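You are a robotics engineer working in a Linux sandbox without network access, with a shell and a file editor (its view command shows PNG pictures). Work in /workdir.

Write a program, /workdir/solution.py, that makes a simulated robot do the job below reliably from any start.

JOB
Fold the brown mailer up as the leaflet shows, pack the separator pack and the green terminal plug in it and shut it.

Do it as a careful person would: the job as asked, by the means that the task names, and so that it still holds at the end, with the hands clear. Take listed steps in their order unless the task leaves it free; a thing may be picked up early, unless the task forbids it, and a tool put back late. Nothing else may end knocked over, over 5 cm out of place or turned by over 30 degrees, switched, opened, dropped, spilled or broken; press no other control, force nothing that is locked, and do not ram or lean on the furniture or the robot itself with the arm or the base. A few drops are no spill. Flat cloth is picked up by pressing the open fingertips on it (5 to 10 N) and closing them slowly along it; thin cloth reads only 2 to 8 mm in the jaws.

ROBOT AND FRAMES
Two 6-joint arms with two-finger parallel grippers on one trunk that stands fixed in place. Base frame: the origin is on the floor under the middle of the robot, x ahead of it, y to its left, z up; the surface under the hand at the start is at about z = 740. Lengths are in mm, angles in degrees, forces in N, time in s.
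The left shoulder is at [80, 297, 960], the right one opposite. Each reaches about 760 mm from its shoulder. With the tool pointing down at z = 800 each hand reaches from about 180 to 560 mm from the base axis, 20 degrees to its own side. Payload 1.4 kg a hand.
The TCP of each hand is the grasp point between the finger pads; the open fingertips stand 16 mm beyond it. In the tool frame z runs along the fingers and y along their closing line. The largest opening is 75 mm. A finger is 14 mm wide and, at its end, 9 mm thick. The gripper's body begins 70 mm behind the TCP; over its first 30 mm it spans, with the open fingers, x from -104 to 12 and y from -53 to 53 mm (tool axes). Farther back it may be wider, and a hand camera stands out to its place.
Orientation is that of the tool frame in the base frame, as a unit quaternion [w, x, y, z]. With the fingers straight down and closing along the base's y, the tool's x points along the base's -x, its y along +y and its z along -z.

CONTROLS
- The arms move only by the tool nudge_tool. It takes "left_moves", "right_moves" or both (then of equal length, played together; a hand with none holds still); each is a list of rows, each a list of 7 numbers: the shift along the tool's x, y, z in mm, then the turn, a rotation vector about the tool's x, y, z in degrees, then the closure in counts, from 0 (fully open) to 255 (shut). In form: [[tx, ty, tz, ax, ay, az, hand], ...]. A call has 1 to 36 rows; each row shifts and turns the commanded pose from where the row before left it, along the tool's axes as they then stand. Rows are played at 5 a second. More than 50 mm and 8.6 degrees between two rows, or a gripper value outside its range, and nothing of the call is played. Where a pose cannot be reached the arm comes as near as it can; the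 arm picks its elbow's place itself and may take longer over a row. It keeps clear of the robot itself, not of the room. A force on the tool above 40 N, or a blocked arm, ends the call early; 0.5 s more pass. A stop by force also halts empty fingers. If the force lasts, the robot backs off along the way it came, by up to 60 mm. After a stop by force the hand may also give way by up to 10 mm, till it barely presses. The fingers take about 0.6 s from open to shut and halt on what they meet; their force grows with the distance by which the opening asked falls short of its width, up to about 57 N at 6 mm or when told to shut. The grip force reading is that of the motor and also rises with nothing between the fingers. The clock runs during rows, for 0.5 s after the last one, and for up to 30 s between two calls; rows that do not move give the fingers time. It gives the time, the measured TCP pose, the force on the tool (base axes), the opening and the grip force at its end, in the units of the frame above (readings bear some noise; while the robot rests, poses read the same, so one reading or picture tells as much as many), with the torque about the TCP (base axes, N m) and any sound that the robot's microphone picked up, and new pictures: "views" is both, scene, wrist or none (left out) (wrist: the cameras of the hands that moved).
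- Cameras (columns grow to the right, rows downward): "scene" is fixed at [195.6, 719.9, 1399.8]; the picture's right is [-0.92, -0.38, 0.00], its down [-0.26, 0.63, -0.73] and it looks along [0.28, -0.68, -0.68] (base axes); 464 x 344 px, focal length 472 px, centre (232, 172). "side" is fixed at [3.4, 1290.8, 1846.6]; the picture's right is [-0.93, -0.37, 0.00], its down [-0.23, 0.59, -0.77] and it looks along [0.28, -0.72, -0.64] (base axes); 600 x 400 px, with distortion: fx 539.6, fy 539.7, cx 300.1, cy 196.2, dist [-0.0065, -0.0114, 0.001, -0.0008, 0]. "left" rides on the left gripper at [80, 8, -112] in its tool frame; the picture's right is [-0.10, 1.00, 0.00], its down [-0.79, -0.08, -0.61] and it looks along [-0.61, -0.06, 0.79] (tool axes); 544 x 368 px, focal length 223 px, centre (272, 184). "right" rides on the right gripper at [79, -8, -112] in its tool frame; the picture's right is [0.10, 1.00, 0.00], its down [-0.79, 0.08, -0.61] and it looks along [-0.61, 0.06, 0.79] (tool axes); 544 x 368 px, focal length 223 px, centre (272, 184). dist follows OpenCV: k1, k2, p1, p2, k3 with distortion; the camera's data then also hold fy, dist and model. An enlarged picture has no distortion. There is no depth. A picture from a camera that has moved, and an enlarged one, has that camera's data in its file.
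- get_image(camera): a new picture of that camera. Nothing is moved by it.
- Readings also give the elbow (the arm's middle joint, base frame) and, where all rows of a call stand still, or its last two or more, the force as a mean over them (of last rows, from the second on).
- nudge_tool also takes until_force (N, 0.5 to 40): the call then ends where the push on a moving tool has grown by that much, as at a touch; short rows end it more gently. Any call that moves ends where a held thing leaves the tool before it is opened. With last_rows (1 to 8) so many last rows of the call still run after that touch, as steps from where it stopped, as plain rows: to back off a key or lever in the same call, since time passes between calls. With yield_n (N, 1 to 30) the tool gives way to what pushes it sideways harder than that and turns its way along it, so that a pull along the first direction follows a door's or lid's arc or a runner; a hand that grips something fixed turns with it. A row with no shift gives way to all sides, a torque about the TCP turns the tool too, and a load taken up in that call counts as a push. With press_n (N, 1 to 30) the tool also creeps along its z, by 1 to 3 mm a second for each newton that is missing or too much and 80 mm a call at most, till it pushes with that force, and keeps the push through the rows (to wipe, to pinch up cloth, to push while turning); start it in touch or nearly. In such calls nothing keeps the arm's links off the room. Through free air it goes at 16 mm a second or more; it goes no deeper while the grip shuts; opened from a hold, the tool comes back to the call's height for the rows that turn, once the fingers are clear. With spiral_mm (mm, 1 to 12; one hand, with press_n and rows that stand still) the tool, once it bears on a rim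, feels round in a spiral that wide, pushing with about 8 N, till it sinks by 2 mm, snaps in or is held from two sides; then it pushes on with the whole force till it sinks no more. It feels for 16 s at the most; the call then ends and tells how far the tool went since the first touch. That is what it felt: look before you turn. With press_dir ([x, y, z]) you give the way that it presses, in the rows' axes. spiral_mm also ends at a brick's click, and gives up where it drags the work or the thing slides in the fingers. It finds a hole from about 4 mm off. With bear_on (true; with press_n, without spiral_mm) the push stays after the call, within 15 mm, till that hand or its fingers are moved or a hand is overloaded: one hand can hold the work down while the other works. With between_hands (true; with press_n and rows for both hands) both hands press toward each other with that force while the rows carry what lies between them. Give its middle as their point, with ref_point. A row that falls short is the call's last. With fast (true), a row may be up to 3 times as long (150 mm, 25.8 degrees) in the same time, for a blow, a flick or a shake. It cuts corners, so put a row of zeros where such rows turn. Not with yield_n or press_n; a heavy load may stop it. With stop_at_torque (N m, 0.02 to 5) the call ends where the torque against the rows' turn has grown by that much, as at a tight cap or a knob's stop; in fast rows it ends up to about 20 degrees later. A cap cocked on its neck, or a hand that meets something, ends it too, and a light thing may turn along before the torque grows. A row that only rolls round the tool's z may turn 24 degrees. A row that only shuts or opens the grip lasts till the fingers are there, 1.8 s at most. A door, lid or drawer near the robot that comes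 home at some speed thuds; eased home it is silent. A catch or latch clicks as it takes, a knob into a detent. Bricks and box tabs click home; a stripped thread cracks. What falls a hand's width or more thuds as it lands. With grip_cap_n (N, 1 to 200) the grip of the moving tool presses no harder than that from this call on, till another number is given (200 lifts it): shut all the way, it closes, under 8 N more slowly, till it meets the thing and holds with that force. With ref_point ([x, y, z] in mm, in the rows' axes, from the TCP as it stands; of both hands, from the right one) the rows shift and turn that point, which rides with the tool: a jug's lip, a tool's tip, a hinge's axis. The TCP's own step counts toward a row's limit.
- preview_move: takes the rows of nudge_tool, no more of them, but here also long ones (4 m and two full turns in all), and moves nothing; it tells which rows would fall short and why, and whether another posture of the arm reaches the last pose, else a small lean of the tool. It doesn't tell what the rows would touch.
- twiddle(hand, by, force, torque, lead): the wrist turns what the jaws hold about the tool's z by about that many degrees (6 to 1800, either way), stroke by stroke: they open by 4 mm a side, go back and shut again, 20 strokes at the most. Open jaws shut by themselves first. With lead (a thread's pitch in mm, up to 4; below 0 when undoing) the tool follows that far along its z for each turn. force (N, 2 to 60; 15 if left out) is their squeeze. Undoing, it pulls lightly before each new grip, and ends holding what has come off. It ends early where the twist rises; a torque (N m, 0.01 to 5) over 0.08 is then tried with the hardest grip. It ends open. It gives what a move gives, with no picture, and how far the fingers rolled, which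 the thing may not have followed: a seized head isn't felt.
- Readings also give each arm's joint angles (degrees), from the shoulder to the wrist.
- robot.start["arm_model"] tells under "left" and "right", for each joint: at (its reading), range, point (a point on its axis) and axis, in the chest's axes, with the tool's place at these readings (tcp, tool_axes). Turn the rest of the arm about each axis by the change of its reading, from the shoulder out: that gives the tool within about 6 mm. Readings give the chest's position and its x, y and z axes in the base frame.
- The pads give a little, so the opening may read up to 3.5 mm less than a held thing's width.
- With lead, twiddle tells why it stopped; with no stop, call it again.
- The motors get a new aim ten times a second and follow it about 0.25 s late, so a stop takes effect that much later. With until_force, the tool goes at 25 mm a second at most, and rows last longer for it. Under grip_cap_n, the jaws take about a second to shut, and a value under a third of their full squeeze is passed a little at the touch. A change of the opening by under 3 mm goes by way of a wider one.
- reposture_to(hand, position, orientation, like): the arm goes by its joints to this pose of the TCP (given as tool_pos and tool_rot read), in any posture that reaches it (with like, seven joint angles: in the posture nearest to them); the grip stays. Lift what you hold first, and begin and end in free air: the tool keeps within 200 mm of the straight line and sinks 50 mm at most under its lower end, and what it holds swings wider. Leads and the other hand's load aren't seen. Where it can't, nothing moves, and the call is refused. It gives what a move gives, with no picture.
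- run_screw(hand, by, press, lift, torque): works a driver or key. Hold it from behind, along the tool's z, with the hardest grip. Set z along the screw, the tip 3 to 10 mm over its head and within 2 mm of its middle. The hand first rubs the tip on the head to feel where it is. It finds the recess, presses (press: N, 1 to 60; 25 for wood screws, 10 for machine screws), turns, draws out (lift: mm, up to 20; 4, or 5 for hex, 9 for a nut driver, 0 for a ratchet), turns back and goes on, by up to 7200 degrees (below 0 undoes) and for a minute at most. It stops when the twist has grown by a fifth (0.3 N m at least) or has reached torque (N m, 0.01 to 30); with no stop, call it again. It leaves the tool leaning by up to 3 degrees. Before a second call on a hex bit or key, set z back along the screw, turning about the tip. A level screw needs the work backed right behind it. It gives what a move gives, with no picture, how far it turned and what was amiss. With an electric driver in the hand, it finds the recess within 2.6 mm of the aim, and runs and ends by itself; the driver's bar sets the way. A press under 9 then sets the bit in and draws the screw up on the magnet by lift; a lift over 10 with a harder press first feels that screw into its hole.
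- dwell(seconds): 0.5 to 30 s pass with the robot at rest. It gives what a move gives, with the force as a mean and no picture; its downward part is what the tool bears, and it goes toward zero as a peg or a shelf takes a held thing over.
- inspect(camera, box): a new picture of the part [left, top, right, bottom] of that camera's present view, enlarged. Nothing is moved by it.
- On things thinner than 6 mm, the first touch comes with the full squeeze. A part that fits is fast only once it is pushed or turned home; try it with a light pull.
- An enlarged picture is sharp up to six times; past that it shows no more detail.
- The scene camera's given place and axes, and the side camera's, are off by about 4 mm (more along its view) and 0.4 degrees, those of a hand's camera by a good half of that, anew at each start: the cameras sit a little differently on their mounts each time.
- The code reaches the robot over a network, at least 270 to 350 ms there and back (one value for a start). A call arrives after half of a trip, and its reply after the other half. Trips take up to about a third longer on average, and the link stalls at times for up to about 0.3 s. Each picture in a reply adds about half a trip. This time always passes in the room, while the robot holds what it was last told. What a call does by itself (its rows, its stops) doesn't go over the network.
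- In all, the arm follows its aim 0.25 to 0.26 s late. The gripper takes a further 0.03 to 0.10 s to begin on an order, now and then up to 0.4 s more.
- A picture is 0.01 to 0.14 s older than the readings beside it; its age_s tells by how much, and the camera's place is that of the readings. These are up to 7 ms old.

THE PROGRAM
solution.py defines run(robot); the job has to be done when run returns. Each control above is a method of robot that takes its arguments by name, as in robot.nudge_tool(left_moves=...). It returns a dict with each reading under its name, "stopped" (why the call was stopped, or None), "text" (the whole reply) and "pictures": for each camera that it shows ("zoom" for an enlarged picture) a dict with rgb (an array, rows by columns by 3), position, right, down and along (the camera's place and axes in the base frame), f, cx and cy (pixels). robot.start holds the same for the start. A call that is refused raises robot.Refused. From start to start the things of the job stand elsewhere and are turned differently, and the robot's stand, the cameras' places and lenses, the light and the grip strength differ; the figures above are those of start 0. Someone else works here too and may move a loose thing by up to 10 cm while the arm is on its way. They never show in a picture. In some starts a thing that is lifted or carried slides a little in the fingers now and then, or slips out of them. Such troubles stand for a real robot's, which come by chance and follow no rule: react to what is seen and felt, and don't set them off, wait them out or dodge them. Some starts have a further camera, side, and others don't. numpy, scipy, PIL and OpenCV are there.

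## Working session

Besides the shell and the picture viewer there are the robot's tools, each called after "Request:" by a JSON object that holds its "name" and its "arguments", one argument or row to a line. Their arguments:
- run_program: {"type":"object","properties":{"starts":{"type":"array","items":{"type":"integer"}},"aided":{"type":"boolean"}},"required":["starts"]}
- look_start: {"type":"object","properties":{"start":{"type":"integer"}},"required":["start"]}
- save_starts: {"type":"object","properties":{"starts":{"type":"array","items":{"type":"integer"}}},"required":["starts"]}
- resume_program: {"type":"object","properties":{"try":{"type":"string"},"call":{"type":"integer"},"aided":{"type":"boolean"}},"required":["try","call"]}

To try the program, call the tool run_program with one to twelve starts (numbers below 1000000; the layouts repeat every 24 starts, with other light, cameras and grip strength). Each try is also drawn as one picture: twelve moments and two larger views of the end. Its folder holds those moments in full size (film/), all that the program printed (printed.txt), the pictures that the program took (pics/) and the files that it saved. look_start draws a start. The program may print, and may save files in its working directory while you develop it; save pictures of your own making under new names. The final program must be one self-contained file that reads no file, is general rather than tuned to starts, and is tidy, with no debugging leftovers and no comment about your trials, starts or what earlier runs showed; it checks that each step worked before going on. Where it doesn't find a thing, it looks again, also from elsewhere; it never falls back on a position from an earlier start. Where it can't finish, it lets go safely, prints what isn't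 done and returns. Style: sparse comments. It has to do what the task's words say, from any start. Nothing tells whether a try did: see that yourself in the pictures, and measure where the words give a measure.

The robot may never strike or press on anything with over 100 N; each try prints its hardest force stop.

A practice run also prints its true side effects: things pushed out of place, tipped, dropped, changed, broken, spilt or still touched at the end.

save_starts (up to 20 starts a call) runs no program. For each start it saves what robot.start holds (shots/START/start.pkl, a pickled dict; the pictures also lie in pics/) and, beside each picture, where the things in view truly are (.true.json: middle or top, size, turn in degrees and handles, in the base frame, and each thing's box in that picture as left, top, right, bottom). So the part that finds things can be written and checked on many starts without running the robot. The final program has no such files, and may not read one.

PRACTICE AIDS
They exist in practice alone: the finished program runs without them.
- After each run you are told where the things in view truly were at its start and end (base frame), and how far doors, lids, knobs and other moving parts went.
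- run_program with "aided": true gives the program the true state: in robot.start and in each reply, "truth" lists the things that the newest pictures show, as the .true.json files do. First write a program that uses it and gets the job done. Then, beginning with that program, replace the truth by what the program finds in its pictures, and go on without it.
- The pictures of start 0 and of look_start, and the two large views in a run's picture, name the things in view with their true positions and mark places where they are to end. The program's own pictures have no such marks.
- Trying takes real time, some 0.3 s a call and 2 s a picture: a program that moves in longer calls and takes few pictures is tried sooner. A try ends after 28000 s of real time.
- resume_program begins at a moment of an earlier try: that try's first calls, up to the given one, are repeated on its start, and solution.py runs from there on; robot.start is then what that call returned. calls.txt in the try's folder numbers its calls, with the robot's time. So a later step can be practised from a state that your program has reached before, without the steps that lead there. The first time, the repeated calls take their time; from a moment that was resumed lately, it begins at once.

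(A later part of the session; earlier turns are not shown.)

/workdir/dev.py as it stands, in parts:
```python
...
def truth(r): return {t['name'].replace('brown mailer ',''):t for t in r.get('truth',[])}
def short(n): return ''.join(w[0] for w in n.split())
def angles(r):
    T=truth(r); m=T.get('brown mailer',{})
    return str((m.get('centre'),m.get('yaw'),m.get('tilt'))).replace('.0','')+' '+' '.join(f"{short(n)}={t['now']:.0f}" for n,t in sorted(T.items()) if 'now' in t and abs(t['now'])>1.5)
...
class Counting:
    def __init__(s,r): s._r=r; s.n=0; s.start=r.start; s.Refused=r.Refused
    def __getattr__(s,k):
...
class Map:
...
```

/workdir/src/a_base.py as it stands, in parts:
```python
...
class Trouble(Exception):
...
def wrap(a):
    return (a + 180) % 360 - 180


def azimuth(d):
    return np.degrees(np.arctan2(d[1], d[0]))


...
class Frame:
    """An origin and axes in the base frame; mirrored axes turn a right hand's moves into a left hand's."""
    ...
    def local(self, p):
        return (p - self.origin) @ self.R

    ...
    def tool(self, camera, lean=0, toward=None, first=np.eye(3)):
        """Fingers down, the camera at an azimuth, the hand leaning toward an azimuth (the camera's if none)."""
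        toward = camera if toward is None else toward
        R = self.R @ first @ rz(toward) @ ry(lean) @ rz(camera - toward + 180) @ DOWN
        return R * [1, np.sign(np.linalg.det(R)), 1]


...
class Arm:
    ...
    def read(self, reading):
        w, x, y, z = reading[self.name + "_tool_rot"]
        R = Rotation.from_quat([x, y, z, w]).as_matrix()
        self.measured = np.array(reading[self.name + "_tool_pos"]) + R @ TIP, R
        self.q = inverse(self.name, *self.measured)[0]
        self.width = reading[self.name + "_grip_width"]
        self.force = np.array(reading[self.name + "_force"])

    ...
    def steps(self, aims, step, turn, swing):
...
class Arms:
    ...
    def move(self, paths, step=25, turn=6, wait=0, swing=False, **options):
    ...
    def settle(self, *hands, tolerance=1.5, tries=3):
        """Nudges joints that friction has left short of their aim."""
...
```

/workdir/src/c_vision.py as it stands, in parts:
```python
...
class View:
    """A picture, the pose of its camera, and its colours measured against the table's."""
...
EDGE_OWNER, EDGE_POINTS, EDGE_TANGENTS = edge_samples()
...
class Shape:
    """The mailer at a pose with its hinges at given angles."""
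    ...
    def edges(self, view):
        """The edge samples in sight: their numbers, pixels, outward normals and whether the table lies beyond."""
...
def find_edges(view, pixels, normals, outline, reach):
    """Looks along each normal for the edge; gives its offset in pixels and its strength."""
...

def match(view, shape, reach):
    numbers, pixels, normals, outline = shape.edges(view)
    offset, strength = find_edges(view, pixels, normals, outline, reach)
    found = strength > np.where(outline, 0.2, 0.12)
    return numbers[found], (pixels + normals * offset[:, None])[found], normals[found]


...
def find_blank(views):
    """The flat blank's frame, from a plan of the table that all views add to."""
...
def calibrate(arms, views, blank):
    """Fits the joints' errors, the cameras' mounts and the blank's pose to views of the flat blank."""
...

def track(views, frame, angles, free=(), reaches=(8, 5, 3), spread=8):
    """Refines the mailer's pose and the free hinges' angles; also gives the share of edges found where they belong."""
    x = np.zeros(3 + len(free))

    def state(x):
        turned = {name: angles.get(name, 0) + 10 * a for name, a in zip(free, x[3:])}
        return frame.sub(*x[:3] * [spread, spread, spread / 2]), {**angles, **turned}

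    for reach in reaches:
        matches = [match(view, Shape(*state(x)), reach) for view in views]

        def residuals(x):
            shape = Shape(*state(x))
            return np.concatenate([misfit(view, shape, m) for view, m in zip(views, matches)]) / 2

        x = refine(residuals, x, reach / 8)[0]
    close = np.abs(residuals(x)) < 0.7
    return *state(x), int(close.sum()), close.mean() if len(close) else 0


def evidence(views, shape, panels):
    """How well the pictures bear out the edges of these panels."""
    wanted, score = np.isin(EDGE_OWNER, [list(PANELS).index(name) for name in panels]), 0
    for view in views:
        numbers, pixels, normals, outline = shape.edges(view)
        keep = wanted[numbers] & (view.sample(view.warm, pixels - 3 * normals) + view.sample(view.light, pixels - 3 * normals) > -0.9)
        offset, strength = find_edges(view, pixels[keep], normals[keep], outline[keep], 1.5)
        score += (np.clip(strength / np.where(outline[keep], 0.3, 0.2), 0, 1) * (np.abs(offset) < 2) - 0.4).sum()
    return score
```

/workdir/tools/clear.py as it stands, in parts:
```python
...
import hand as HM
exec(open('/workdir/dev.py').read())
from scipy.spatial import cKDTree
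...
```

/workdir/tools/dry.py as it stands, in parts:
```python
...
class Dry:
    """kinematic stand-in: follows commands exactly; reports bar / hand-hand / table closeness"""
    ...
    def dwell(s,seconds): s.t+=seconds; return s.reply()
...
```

View /workdir/view/a.png

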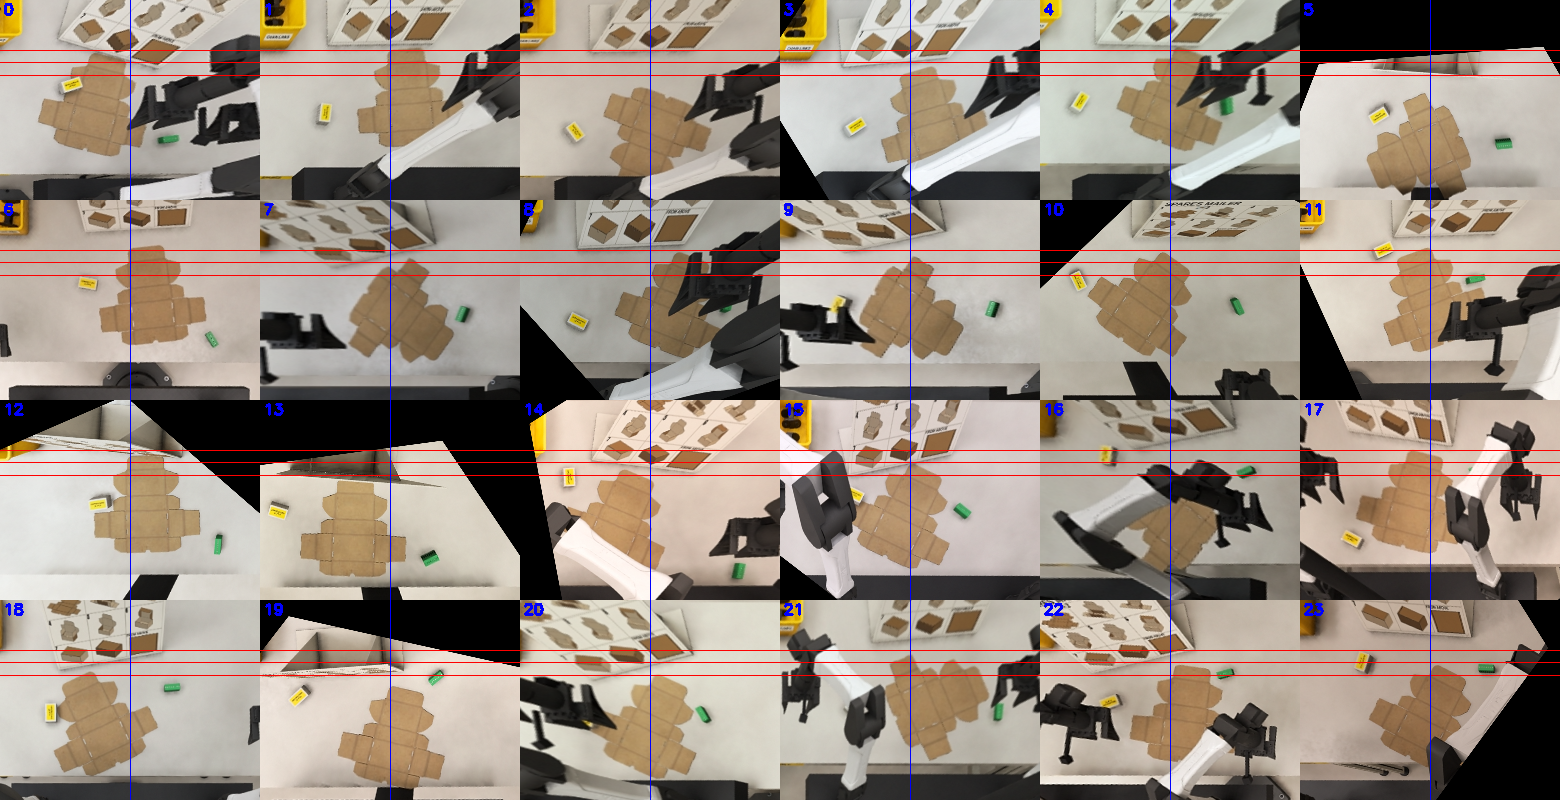

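```bash
cd /workdir && python3 - <<'EOF'
p='/workdir/src/c_vision.py'; s=open(p).read()
s=s.replace('''def match(view, shape, reach):
    numbers, pixels, normals, outline = shape.edges(view)
    offset, strength = find_edges(view, pixels, normals, outline, reach)
    found = strength > np.where(outline, 0.2, 0.12)
''','''def carried_by(hinges):
    """Which edge samples move with any of these hinges."""
    moving = set(hinges)
    for name, panel in PANELS.items():
        if panel.parent in moving:
            moving.add(name)
    return np.array([name in moving for name in PANELS])[EDGE_OWNER]


def match(view, shape, reach, unsure=()):
    numbers, pixels, normals, outline = shape.edges(view)
    offset, strength = find_edges(view, pixels, normals, outline, reach)
    found = (strength > np.where(outline, 0.2, 0.12)) & ~carried_by(unsure)[numbers] & (outline | (reach < 6))
''')
s=s.replace("def track(views, frame, angles, free=(), reaches=(8, 5, 3), spread=8):","def track(views, frame, angles, free=(), unsure=(), reaches=(5, 3), spread=15):")
s=s.replace("matches = [match(view, Shape(*state(x)), reach) for view in views]","matches = [match(view, Shape(*state(x)), reach, unsure) for view in views]")
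s=s.replace('''def evidence(views, shape, panels):
    """How well the pictures bear out the edges of these panels."""
    wanted, score = np.isin(EDGE_OWNER, [list(PANELS).index(name) for name in panels]), 0
''','''def evidence(views, shape, hinge):
    """How well the pictures bear out the edges that move with this hinge."""
    wanted, score = carried_by([hinge]), 0
''')
open(p,'w').write(s)
EOF
cat > src/d_skills.py <<'EOF'

# ---------------------------------------------------------------- folding moves

def hinge_of(box, hand, name, along=0):
    """A frame on a flat flap's hinge, its x toward the free edge, and the flap's length."""
    panel = PANELS[name]
    x, y = np.abs(panel.hinge[0]), panel.hinge[1]
    frame = box.side(hand).sub(x, along) if x else box.side(hand).sub(along, y, panel.heading)
    return frame, np.abs(np.subtract(panel.outline, panel.hinge) @ [cos(panel.heading), sin(panel.heading)]).max()


def astride(hinge, length, camera, width=75, rocked=-1.5, z=1, grip=OPEN, press=0, share=0.4):
    """An open hand over a flat flap: the far finger pins the card behind the hinge, the near one is at the edge."""
    tilt, lean = ry(-rocked), 15
    p = hinge(length + 3 - 75, 0, z) + hinge.R @ tilt @ [width / 2, 0, 5.5 * sin(lean)]
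    return Aim(p, hinge.tool(camera, lean, first=tilt), grip, -press * UP, (share - 0.5) * width * hinge.R @ tilt[:, 0])


def round_hinge(length, angle, preload=6, depth=12):
    """Where a fingertip pushes a flap to an angle: below its edge at first, then on its outer face."""
    t = np.clip((angle - 80) / 50, 0, 1)
    edge = np.array([length * cos(angle) - preload, 0, max(length * sin(angle) - depth, 6)])
    face = np.array([(length - depth - 1) * cos(angle) + 4 * sin(angle), 0, (length - depth - 1) * sin(angle) + 4])
    return edge * (1 - t) + face * t


def between(start, end, step=9):
    return np.linspace(start, end, int(abs(end - start) / step) + 2)


def sweep(hinge, length, start, end, preload=6):
    return [Aim(hinge(*round_hinge(length, a, preload))) for a in between(start, end)]


def on_back_ear(box, hand, wall, lag, out=0, ear=90, along=30):
    """A hand on a back ear when the back wall is at this angle; it leans toward the robot by that, less the lag."""
    side = box.side(hand)
    Q = rx(wall) @ ry(90 - ear) @ rx(-lag)
    p = side(83.4, HALF_DEPTH, CARD / 2) + side.R @ (rx(wall) @ ([0, 30, 0] + ry(90 - ear) @ [0, 0, along]) + Q @ [0, 0, out])
    return Aim(p, side.tool(270, first=Q))
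EOF
cat > src/e_job.py <<'EOF'

# ---------------------------------------------------------------- the job

SURVEY = ((190, 0, 130, 270, 10, None), (140, 60, 80, 270, 30, None), (140, -10, 70, 270, 25, 0), (125, 20, 70, 240, 0, None),
          (130, 0, 70, 305, 0, None), (155, 30, 140, 0, 0, None), (130, -60, 80, 0, 25, None), (155, 60, 90, 22, 10, 0),
          (200, 110, 120, 315, 30, None))
FLAT_SPOT = WORLD.sub(322, 0, -90)
WORK_SPOT = WORLD.sub(385, 0, -90)
NONE = np.zeros(3)


class Job:
    def __init__(self, robot):
        self.robot, self.arms = robot, Arms(robot)
        self.box, self.angles = None, {}

    def views(self, *hands):
        return [View(self.robot.get_image(camera=h)["pictures"][h], self.arms[h]) for h in hands]

    def look(self, *hands, scan={}, free=()):
        """Updates the mailer's pose; hinges in scan are sought over a range of angles, free ones near their last."""
        views = self.views(*hands)
        box, angles, *_ = track(views, self.box, self.angles, unsure=list(scan), reaches=(14, 8, 5))
        for name, (low, high) in scan.items():
            angles[name] = max(between(low, high, 2.5), key=lambda a: evidence(views, Shape(box, {**angles, name: a}), name))
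        self.box, self.angles, count, share = track(views, box, angles, [*scan, *free])
        return count, share

    def survey(self):
        pictures = self.robot.start["pictures"]
        views = [View(pictures["scene"])] + [View(pictures[h], self.arms[h]) for h in HANDS]
        stand = WORLD.sub(350, np.clip(find_blank(views)[0].origin[1], -60, 80), -90)
        views = []
        for x, y, z, *attitude in SURVEY:
            self.arms.move({h: [Aim(stand.side(h)(x, y, z), stand.side(h).tool(*attitude), OPEN)] for h in HANDS},
                           step=35, turn=7, swing=True, wait=2)
            views += self.views(*HANDS)
        self.box, seen = calibrate(self.arms, views, find_blank(views)[0])
        return seen

    def aside(self, hand):
        side = self.box.side(hand)
        self.arms.go(hand, Aim(side(200, -10, 125), side.tool(300, 25), force=NONE), step=35, swing=True)

    def pry(self, hand, name, along, camera):
        """Pinches a flat flap's edge and rocks the hand until the crease keeps the edge off the table."""
        arms = self.arms
        for attempt in range(10):
            flap = *hinge_of(self.box, hand, name, along), camera
            arms.go(hand, astride(*flap, z=45), swing=not attempt, wait=2, grip_cap_n=200)
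            self.look(hand, scan={name: (0, 40)})
            if self.angles[name] > 11:
                return
            flap = *hinge_of(self.box, hand, name, along + (0, 6, -6)[attempt % 3]), camera
            arms.go(hand, astride(*flap, z=4), step=15, wait=1)
            arms.settle(hand, tries=1)
            arms.go(hand, astride(*flap, press=18), wait=1, check=False)
            arms.go(hand, astride(*flap, 70, grip=SHUT, press=18), wait=4, grip_cap_n=17, check=False)
            width = arms[hand].width
            arms.go(hand, *[astride(*flap, width - 0.07 * a, a, grip=SHUT, press=17, share=0.1) for a in between(0, 34, 6)], check=False)
            arms.go(hand, *[astride(*flap, 75, 34, press=10, share=0.1)] * 2, astride(*flap, 75, 34, z=25), grip_cap_n=200, check=False)
        raise Trouble(f"the {name} could not be lifted")

    def hold_base(self, hand):
        side = self.box.side(hand)
        self.arms.go(hand, Aim(side(48, 5, 80), side.tool(0, 20), OPEN), swing=True)
        self.arms.go(hand, Aim(side(48, 5, 6)), Aim(side(48, 5, 3), force=-15 * UP), wait=1)

    def rise(self, hand, height=70):
        self.arms.go(hand, Aim(self.arms[hand].aim.p + 5 * UP, force=NONE), Aim(self.arms[hand].aim.p + height * UP))

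    def crease_back_ear(self, hand):
        name, arms = hand + " back ear", self.arms
        hinge, length = hinge_of(self.box, hand, name, 84)
        arms.go(hand, Aim(hinge(length + 14, 0, 60), hinge.tool(270, 30, 0), SHUT), Aim(hinge(length + 14, 0, 6)), wait=1)
        arms.go(hand, *sweep(hinge, length, 20, 20), step=8, wait=1)
        arms.go(hand, *sweep(hinge, length, 20, 182), wait=4)
        arms.go(hand, *sweep(hinge, length, 178, 100, 0), Aim(hinge(30, 0, length - 12)), Aim(hinge(40, 10, 90), hinge.tool(270, 15, 0), OPEN), wait=1)
        self.look(hand, scan={name: (0, 120)})

    def grip_back_ear(self, hand, lag):
        def on(out):
            return on_back_ear(self.box, hand, self.angles.get("back wall", 0), lag, out, self.angles[hand + " back ear"])
        self.arms.go(hand, on(55)._replace(grip=gap(36)), swing=True, wait=2)
        self.look(hand, free=[hand + " back ear"])
        self.arms.go(hand, on(25), on(0), step=15, wait=1)
        self.arms.settle(hand)
        self.arms.go(hand, Aim(grip=SHUT), wait=3, grip_cap_n=45)

    def raise_back(self):
        arms = self.arms
        self.grip_back_ear("right", 15)
        arms.go("right", *[on_back_ear(self.box, "right", a, 15)._replace(force=-2 * UP) for a in between(0, 55, 6)], wait=1)
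        self.angles["back wall"] = 55
        self.look("left", scan={"back wall": (35, 65)})
        self.grip_back_ear("left", 52)
        arms.move({h: [on_back_ear(WORK_SPOT, h, 55, lag)._replace(force=NONE)] for h, lag in (("left", 52), ("right", 15))}, step=8, turn=1.5, wait=1)
        self.box = WORK_SPOT
        arms.go("right", Aim(grip=gap(30)), on_back_ear(self.box, "right", 55, 15, 60), grip_cap_n=200)
        self.aside("right")
        arms.go("left", *[on_back_ear(self.box, "left", a, 52)._replace(force=-2 * UP) for a in between(55, 88, 6)],
                on_back_ear(self.box, "left", 89, 52, ear=80)._replace(force=-10 * UP), wait=1)
        self.angles.update({"back wall": 90, "left back ear": 80})
        self.look("right", free=["back wall", "lid", "right back ear"])

    def raise_front(self, hand):
        arms, (hinge, length) = self.arms, hinge_of(self.box, hand, "front wall", 62)
        arms.go(hand, Aim(hinge(length + 12, 0, 80), hinge.tool(90, 25), SHUT), swing=True)
        arms.go(hand, Aim(hinge(length + 12, 0, 7)), wait=1)
        arms.go(hand, *sweep(hinge, length, 20, 20), step=8, wait=1)
        arms.go(hand, *sweep(hinge, length, 20, 146), wait=1)
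        arms.dwell(30)
        arms.go(hand, *sweep(hinge, length, 140, 95, 0), Aim(hinge(35, 0, length - 12)), Aim(hinge(35, 40, 100), grip=OPEN), wait=1)
        self.look(hand, scan={"front wall": (0, 110)})

    def turn_front_ear(self, hand):
        arms, side = self.arms, self.box.side(hand)
        corner = side.sub(83.4, -HALF_DEPTH - 35 * cos(self.angles["front wall"]))

        def behind(a, z=32, off=6):
            return Aim(corner(39 * cos(a) + off * sin(a), 39 * sin(a) - off * cos(a), z))
        arms.go(hand, behind(0, 90, 18)._replace(R=side.tool(0, 25), grip=SHUT), behind(0, off=18), wait=1)
        arms.go(hand, *map(behind, between(0, 155)), wait=8)
        arms.go(hand, *map(behind, between(150, 60)), behind(45, off=12), Aim(side(150, -40, 110), grip=OPEN), wait=1)
        self.look(hand, scan={hand + " front ear": (0, 120)}, free=["front wall"])

    def roll_side(self, hand):
        arms, side = self.arms, self.box.side(hand)

        def finger(x, z, width, tilt):
            return Aim(side(x, -6, z) + side.R @ ry(tilt)[:, 0] * width / 2, side.tool(270, 33, first=ry(tilt)), gap(width))

        def pushing(outer, inner, width, tilt, depth=12):
            x, _, z = round_hinge(58.2, outer + inner, 6, depth)
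            return finger(HALF_WIDTH + 65 * cos(outer) + x, max(65 * sin(outer) + z - 6 * (outer + inner < 15), 7), width, tilt)
        arms.go(hand, finger(224, 70, 0, 25), swing=True)
        arms.go(hand, finger(224, 7, 0, 25), wait=1)
        arms.go(hand, finger(202, 7, 0, 25), step=8, wait=1)
        for a in ((8, 18, 0, 25), (20, 25, 0, 25), (35, 30, 0, 25, 15), (50, 35, 0, 25, 18), (65, 38, 10, 25, 20), (80, 40, 35, 25, 20),
                  (90, 45, 54, 25, 18), (90, 65, 54, 25, 16), (90, 90, 52, 22, 14)):
            arms.go(hand, pushing(*a), step=12)
            self.note(a)
        for a in ((44, 46, 44, 14), (50, 34, 37, 7), (59, 25, 28, 2), (70, 21, 16, 0)):
            arms.go(hand, finger(*a), step=8, wait=1)
            self.note(a)
        arms.go(hand, finger(83.5, 20, 0, 0), step=6, wait=3, grip_cap_n=20)
        self.note("shut")

    def note(self, *a):
        pass
EOF
cat >> dev.py <<'EOF'
import os,time
class Logging(Counting):
    def __getattr__(s,k):
        f=getattr(s._r,k)
        def g(**a):
            s.n+=1; r=f(**a)
            if 'truth' in r: s.last=r
            if 'time_s' in r: s.t=r['time_s']
            for l in r.get('text','').splitlines():
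                if any(w in l.lower() for w in ('sound','heard','click','thud')): print('   SOUND',s.n,l[:100])
            return r
        return g
def est(J): return ' '.join(f"{short(n)}={a:.0f}" for n,a in sorted(J.angles.items()) if abs(a)>1.5)
class Dev(Job):
    M=None; saved=0
    def views(s,*hands):
        V=[]; s.raw=[]; s.T={}
        for h in hands:
            r=s.robot.get_image(camera=h); V.append(View(r['pictures'][h],s.arms[h])); s.T.update(truth(r))
            s.raw.append((r['pictures'][h],V[-1].camera.origin,V[-1].camera.R))
        return V
    def look(s,*hands,**k):
        before=(s.box.origin,s.box.R,dict(s.angles)); out=Job.look(s,*hands,**k); r={'truth':list(s.T.values())}; e=''
        if s.M and 'brown mailer' in s.T: F=s.M(r); e=f"err{F.local(s.box.origin)[:2]} {wrap(azimuth(s.box.R[:,0])-azimuth(F.R[:,0])):.1f}"
        s.saved+=1; pickle.dump((s.raw,before,k,(s.box.origin,s.box.R,dict(s.angles)),s.T),open(f'look{s.saved:03d}.pkl','wb'))
        print(f'L{s.saved}',''.join(h[0] for h in hands),out and f'{out[0]} {out[1]:.2f}',e,'|',' '.join(f"{short(n)}={s.angles.get(n,0):.0f}" for n in [*k.get('scan',()),*k.get('free',())]),'|',angles(r)); return out
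    def note(s,*a): print('  ',*a,angles(s.robot.last),'w',*[round(s.arms[h].width,1) for h in HANDS])
    def mark(s,name):
        st={k:v for k,v in s.__dict__.items() if k not in('robot','arms','raw','T')}
        pickle.dump((plain(st),plain({h:s.arms[h].__dict__ for h in HANDS}),s.robot.n),open(f'mark_{name}.pkl','wb')); print('MARK',name,'call',s.robot.n,'t',getattr(s.robot,'t',0))
    def restore(s,run,name):
        st,arms,n=pickle.load(open(f'/workdir/runs/{run}/mark_{name}.pkl','rb')); s.__dict__.update(unplain(st)); s.robot.n=n
        for h in HANDS:
            s.arms[h].__dict__.update(unplain(arms[h]))
            if h+'_tool_pos' in s.robot.start: s.arms[h].read(s.robot.start)
def plain(x):
    if isinstance(x,Frame): return ('F!',x.origin,x.R)
    if isinstance(x,Aim): return ('A!',tuple(x))
    if isinstance(x,Map): return ('M!',plain(x.T),plain(x.B))
    if isinstance(x,dict): return {k:plain(v) for k,v in x.items()}
    return x
def unplain(x):
    if isinstance(x,dict): return {k:unplain(v) for k,v in x.items()}
    if isinstance(x,tuple) and len(x) and isinstance(x[0],str):
        if x[0]=='F!': return Frame(*x[1:])
        if x[0]=='A!': return Aim(*x[1])
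        if x[0]=='M!': m=Map.__new__(Map); m.T,m.B=unplain(x[1]),unplain(x[2]); return m
    return x
def devjob(robot):
    J=Dev(Logging(robot)); J.robot.last=robot.start; return J
EOF
python3 - <<'EOF'
p='/workdir/dev.py'; s=open(p).read()
s=s.replace("def __init__(s,r): s._r=r; s.n=0;","def __init__(s,r): s._r=r; s.n=0; s.t=0; s.last={};"); open(p,'w').write(s)
EOF
cat > steps.py <<'EOF'
def flat(J):
    for h in HANDS: J.aside(h)
    J.pry('right','front wall',45,90)
    for h in ('right','left'):
        J.pry(h,h+' inner wall',0,270); J.pry(h,h+' back ear',80,270); J.aside(h)
    J.mark('pried')
    for h in ('right','left'):
        J.hold_base(OTHER[h]); J.crease_back_ear(h); J.rise(OTHER[h]); J.aside(h); J.aside(OTHER[h])
    J.mark('ears')
def walls(J):
    J.raise_back(); J.mark('back')
    J.raise_front('right'); J.mark('front')
    J.turn_front_ear('right'); J.mark('fear')
def roll(J):
    J.roll_side('right'); J.mark('roll')
EOF
cat >> tools/dry.py <<'EOF'
exec(open('/workdir/steps.py').read())
class DryJob(Job):
    def look(s,*h,scan={},free=()):
        for n,(lo,hi) in scan.items(): s.angles[n]=s.angles.get(n,-5)+10 if hi<50 else 55 if hi<70 else 86
        return 200,.9
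    def mark(s,n): print('MARK',n,round(s.robot.t))
def dryjob(B):
    D=Dry(22); J=DryJob(D); J.box=B; return J
EOF
cat > /tmp/t.py <<'EOF'
exec(open('/workdir/tools/dry.py').read())
for B in (FLAT_SPOT,WORLD.sub(354,-58,-99)):
    J=dryjob(B); flat(J); walls(J); roll(J)
EOF
python3 /tmp/t.py
```

```text
DRY ['flat:3', 'pry:50'] {'rBAR': 172}
DRY ['flat:3', 'pry:55'] {'rBAR': 168}
DRY ['pry:56', 'settle:308'] {'rBAR': 176}
DRY ['flat:3', 'pry:57'] {'rBAR': 150, 'rtable': -2}
DRY ['flat:3', 'pry:58'] {'rBAR': 169, 'rtable': 1}
DRY ['flat:3', 'pry:60'] {'rtable': -28}
DRY ['flat:3', 'pry:61'] {'rtable': -24}
DRY ['flat:3', 'pry:50'] {'rBAR': 172}
DRY ['flat:5', 'pry:50'] {'rBAR': 178}
DRY ['flat:5', 'pry:57'] {'rBAR': 160, 'rtable': 3}
DRY ['flat:5', 'pry:58'] {'rBAR': 160, 'rtable': 4}
DRY ['flat:5', 'pry:60'] {'rBAR': 162, 'rtable': -22}
DRY ['flat:5', 'pry:61'] {'rtable': -19}
DRY ['flat:5', 'pry:57'] {'rtable': -16}
DRY ['flat:5', 'pry:58'] {'rtable': -13}
DRY ['flat:5', 'pry:60'] {'rtable': -41}
DRY ['flat:5', 'pry:61'] {'rtable': -35}
DRY ['flat:5', 'pry:57'] {'lBAR': 160, 'ltable': 3}
DRY ['flat:5', 'pry:58'] {'lBAR': 160, 'ltable': 4}
DRY ['flat:5', 'pry:60'] {'lBAR': 162, 'ltable': -22}
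DRY ['flat:5', 'pry:61'] {'ltable': -19}
DRY ['flat:5', 'pry:57'] {'ltable': -16}
DRY ['flat:5', 'pry:58'] {'ltable': -13}
DRY ['flat:5', 'pry:60'] {'ltable': -41}
DRY ['flat:5', 'pry:61'] {'ltable': -35}
MARK pried 100
DRY ['flat:8', 'hold_base:67'] {'ltable': -7}
DRY ['flat:8', 'crease_back_ear:75'] {'ltable': -7}
DRY ['flat:8', 'crease_back_ear:76'] {'ltable': -7}
DRY ['flat:8', 'crease_back_ear:77'] {'ltable': -7}
DRY ['flat:8', 'crease_back_ear:78'] {'ltable': -7}
DRY ['flat:8', 'rise:70'] {'ltable': 2}
DRY ['flat:8', 'hold_base:67'] {'rtable': -7}
DRY ['flat:8', 'crease_back_ear:75'] {'rtable': -7}
DRY ['flat:8', 'crease_back_ear:76'] {'rtable': -7}
DRY ['flat:8', 'crease_back_ear:77'] {'rtable': -7}
DRY ['flat:8', 'crease_back_ear:78'] {'rtable': -7}
DRY ['flat:8', 'rise:70'] {'rtable': 2}
MARK ears 163
DRY ['raise_back:92', 'grip_back_ear:84'] {'rmargin': 3}
MARK back 200
MARK front 246
MARK fear 260
MARK roll 293
DRY ['flat:3', 'pry:57'] {'rBAR': 168, 'rtable': 1}
DRY ['flat:3', 'pry:58'] {'rtable': 3}
DRY ['flat:3', 'pry:60'] {'rtable': -26}
DRY ['flat:3', 'pry:61'] {'rtable': -22}
DRY ['flat:5', 'pry:57'] {'rBAR': 161, 'rtable': 5}
DRY ['flat:5', 'pry:58'] {'rBAR': 161, 'rtable': 6}
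DRY ['flat:5', 'pry:60'] {'rBAR': 166, 'rtable': -19}
DRY ['flat:5', 'pry:61'] {'rtable': -17}
DRY ['flat:5', 'pry:57'] {'rtable': -13}
DRY ['flat:5', 'pry:58'] {'rtable': -10}
DRY ['flat:5', 'pry:60'] {'rtable': -37}
DRY ['flat:5', 'pry:61'] {'rtable': -32}
DRY ['flat:5', 'pry:57'] {'ltable': -10}
DRY ['flat:5', 'pry:58'] {'ltable': -8}
DRY ['flat:5', 'pry:60'] {'ltable': -33}
DRY ['flat:5', 'pry:61'] {'ltable': -28}
DRY ['flat:5', 'pry:57'] {'ltable': -32}
DRY ['flat:5', 'pry:58'] {'ltable': -30}Traceback (most recent call last):
  File "/tmp/t.py", line 3, in <module>
    J=dryjob(B); flat(J); walls(J); roll(J)
                 ~~~~^^^
  File "<string>", line 5, in flat
  File "/workdir/src/e_job.py", line 60, in pry
    arms.go(hand, *[astride(*flap, width - 0.07 * a, a, grip=SHUT, press=17, share=0.1) for a in between(0, 34, 6)], check=False)
    ~~~~~~~^^^^^^^^^^^^^^^^^^^^^^^^^^^^^^^^^^^^^^^^^^^^^^^^^^^^^^^^^^^^^^^^^^^^^^^^^^^^^^^^^^^^^^^^^^^^^^^^^^^^^^^^^^^^^^^^^^^^^^
  File "/workdir/src/a_base.py", line 293, in go
    self.move({hand: aims}, **options)
    ~~~~~~~~~^^^^^^^^^^^^^^^^^^^^^^^^^
  File "/workdir/src/a_base.py", line 287, in move
    plans = {h: self[h].commands(s) for h, s in steps.items()}
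                ~~~~~~~~~~~~~~~~^^^
  File "/workdir/src/a_base.py", line 217, in commands
    raise Trouble(f"the {self.name} hand cannot reach {aim.p.round()}")
Trouble: the left hand cannot reach [442. -12. 742.]
```

```bash
cd /workdir && ls -la . src tools && wc -l src/*.py *.py tools/*
```

```text
.:
total 100
drwxr-xr-x 10 agent agent  4096 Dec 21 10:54 .
drwxr-xr-x 22 root  root   4096 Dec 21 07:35 ..
drwxr-xr-x  2 agent agent  4096 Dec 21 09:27 __pycache__
-rw-r--r--  1 agent agent  9152 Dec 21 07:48 cal22.pkl
-rw-r--r--  1 agent agent   388 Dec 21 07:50 cal22_left.pkl
-rw-r--r--  1 agent agent   388 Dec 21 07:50 cal22_right.pkl
-rw-r--r--  1 agent agent  5542 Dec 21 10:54 dev.py
-rw-r--r--  1 agent agent  2320 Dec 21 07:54 hand.py
-rw-r--r--  1 agent agent 12531 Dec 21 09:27 lib.py
drwxr-xr-x  2 agent agent  4096 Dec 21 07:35 pics
drwxr-xr-x 47 agent agent  4096 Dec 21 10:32 runs
drwxr-xr-x 26 agent agent  4096 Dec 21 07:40 shots
-rw-r--r--  1 agent agent  1524 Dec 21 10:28 solution.py
drwxr-xr-x  2 agent agent  4096 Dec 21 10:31 src
drwxr-xr-x  3 agent agent  4096 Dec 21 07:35 start0
-rw-r--r--  1 agent agent   559 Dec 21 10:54 steps.py
drwxr-xr-x  2 agent agent  4096 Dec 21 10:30 tools
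drwxr-xr-x  2 agent agent  4096 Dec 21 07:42 view

src:
total 60
drwxr-xr-x  2 agent agent  4096 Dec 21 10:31 .
drwxr-xr-x 10 agent agent  4096 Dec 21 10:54 ..
-rw-r--r--  1 agent agent 12465 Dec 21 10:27 a_base.py
-rw-r--r--  1 agent agent  2413 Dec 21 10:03 b_box.py
-rw-r--r--  1 agent agent 12423 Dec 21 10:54 c_vision.py
-rw-r--r--  1 agent agent  2067 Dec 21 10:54 d_skills.py
-rw-r--r--  1 agent agent  8376 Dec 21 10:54 e_job.py

tools:
total 64
drwxr-xr-x  2 agent agent 4096 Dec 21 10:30 .
drwxr-xr-x 10 agent agent 4096 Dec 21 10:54 ..
-rw-r--r--  1 agent agent 1021 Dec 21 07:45 armchk.py
-rw-r--r--  1 agent agent  610 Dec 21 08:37 bar.py
-rw-r--r--  1 agent agent 3428 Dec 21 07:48 calib0.py
-rw-r--r--  1 agent agent 1549 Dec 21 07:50 calib1.py
-rw-r--r--  1 agent agent 2191 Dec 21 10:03 clear.py
-rw-r--r--  1 agent agent 2811 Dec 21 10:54 dry.py
-rw-r--r--  1 agent agent 1552 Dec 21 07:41 geo.py
-rwxr-xr-x  1 agent agent  261 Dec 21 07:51 last.sh
-rw-r--r--  1 agent agent  498 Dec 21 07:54 marg.py
-rw-r--r--  1 agent agent  510 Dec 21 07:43 mont.py
-rw-r--r--  1 agent agent  495 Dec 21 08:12 reach.py
-rw-r--r--  1 agent agent  511 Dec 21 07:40 sheet.py
-rw-r--r--  1 agent agent  790 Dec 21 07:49 stiff.py
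-rw-r--r--  1 agent agent 1118 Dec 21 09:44 top.py
  311 src/a_base.py
   46 src/b_box.py
  248 src/c_vision.py
   40 src/d_skills.py
  150 src/e_job.py
   96 dev.py
   39 hand.py
  213 lib.py
   19 solution.py
   15 steps.py
   25 tools/armchk.py
   11 tools/bar.py
   53 tools/calib0.py
   34 tools/calib1.py
   39 tools/clear.py
   45 tools/dry.py
   29 tools/geo.py
    3 tools/last.sh
   12 tools/marg.py
   10 tools/mont.py
   13 tools/reach.py
   12 tools/sheet.py
   14 tools/stiff.py
   17 tools/top.py
 1494 total
```

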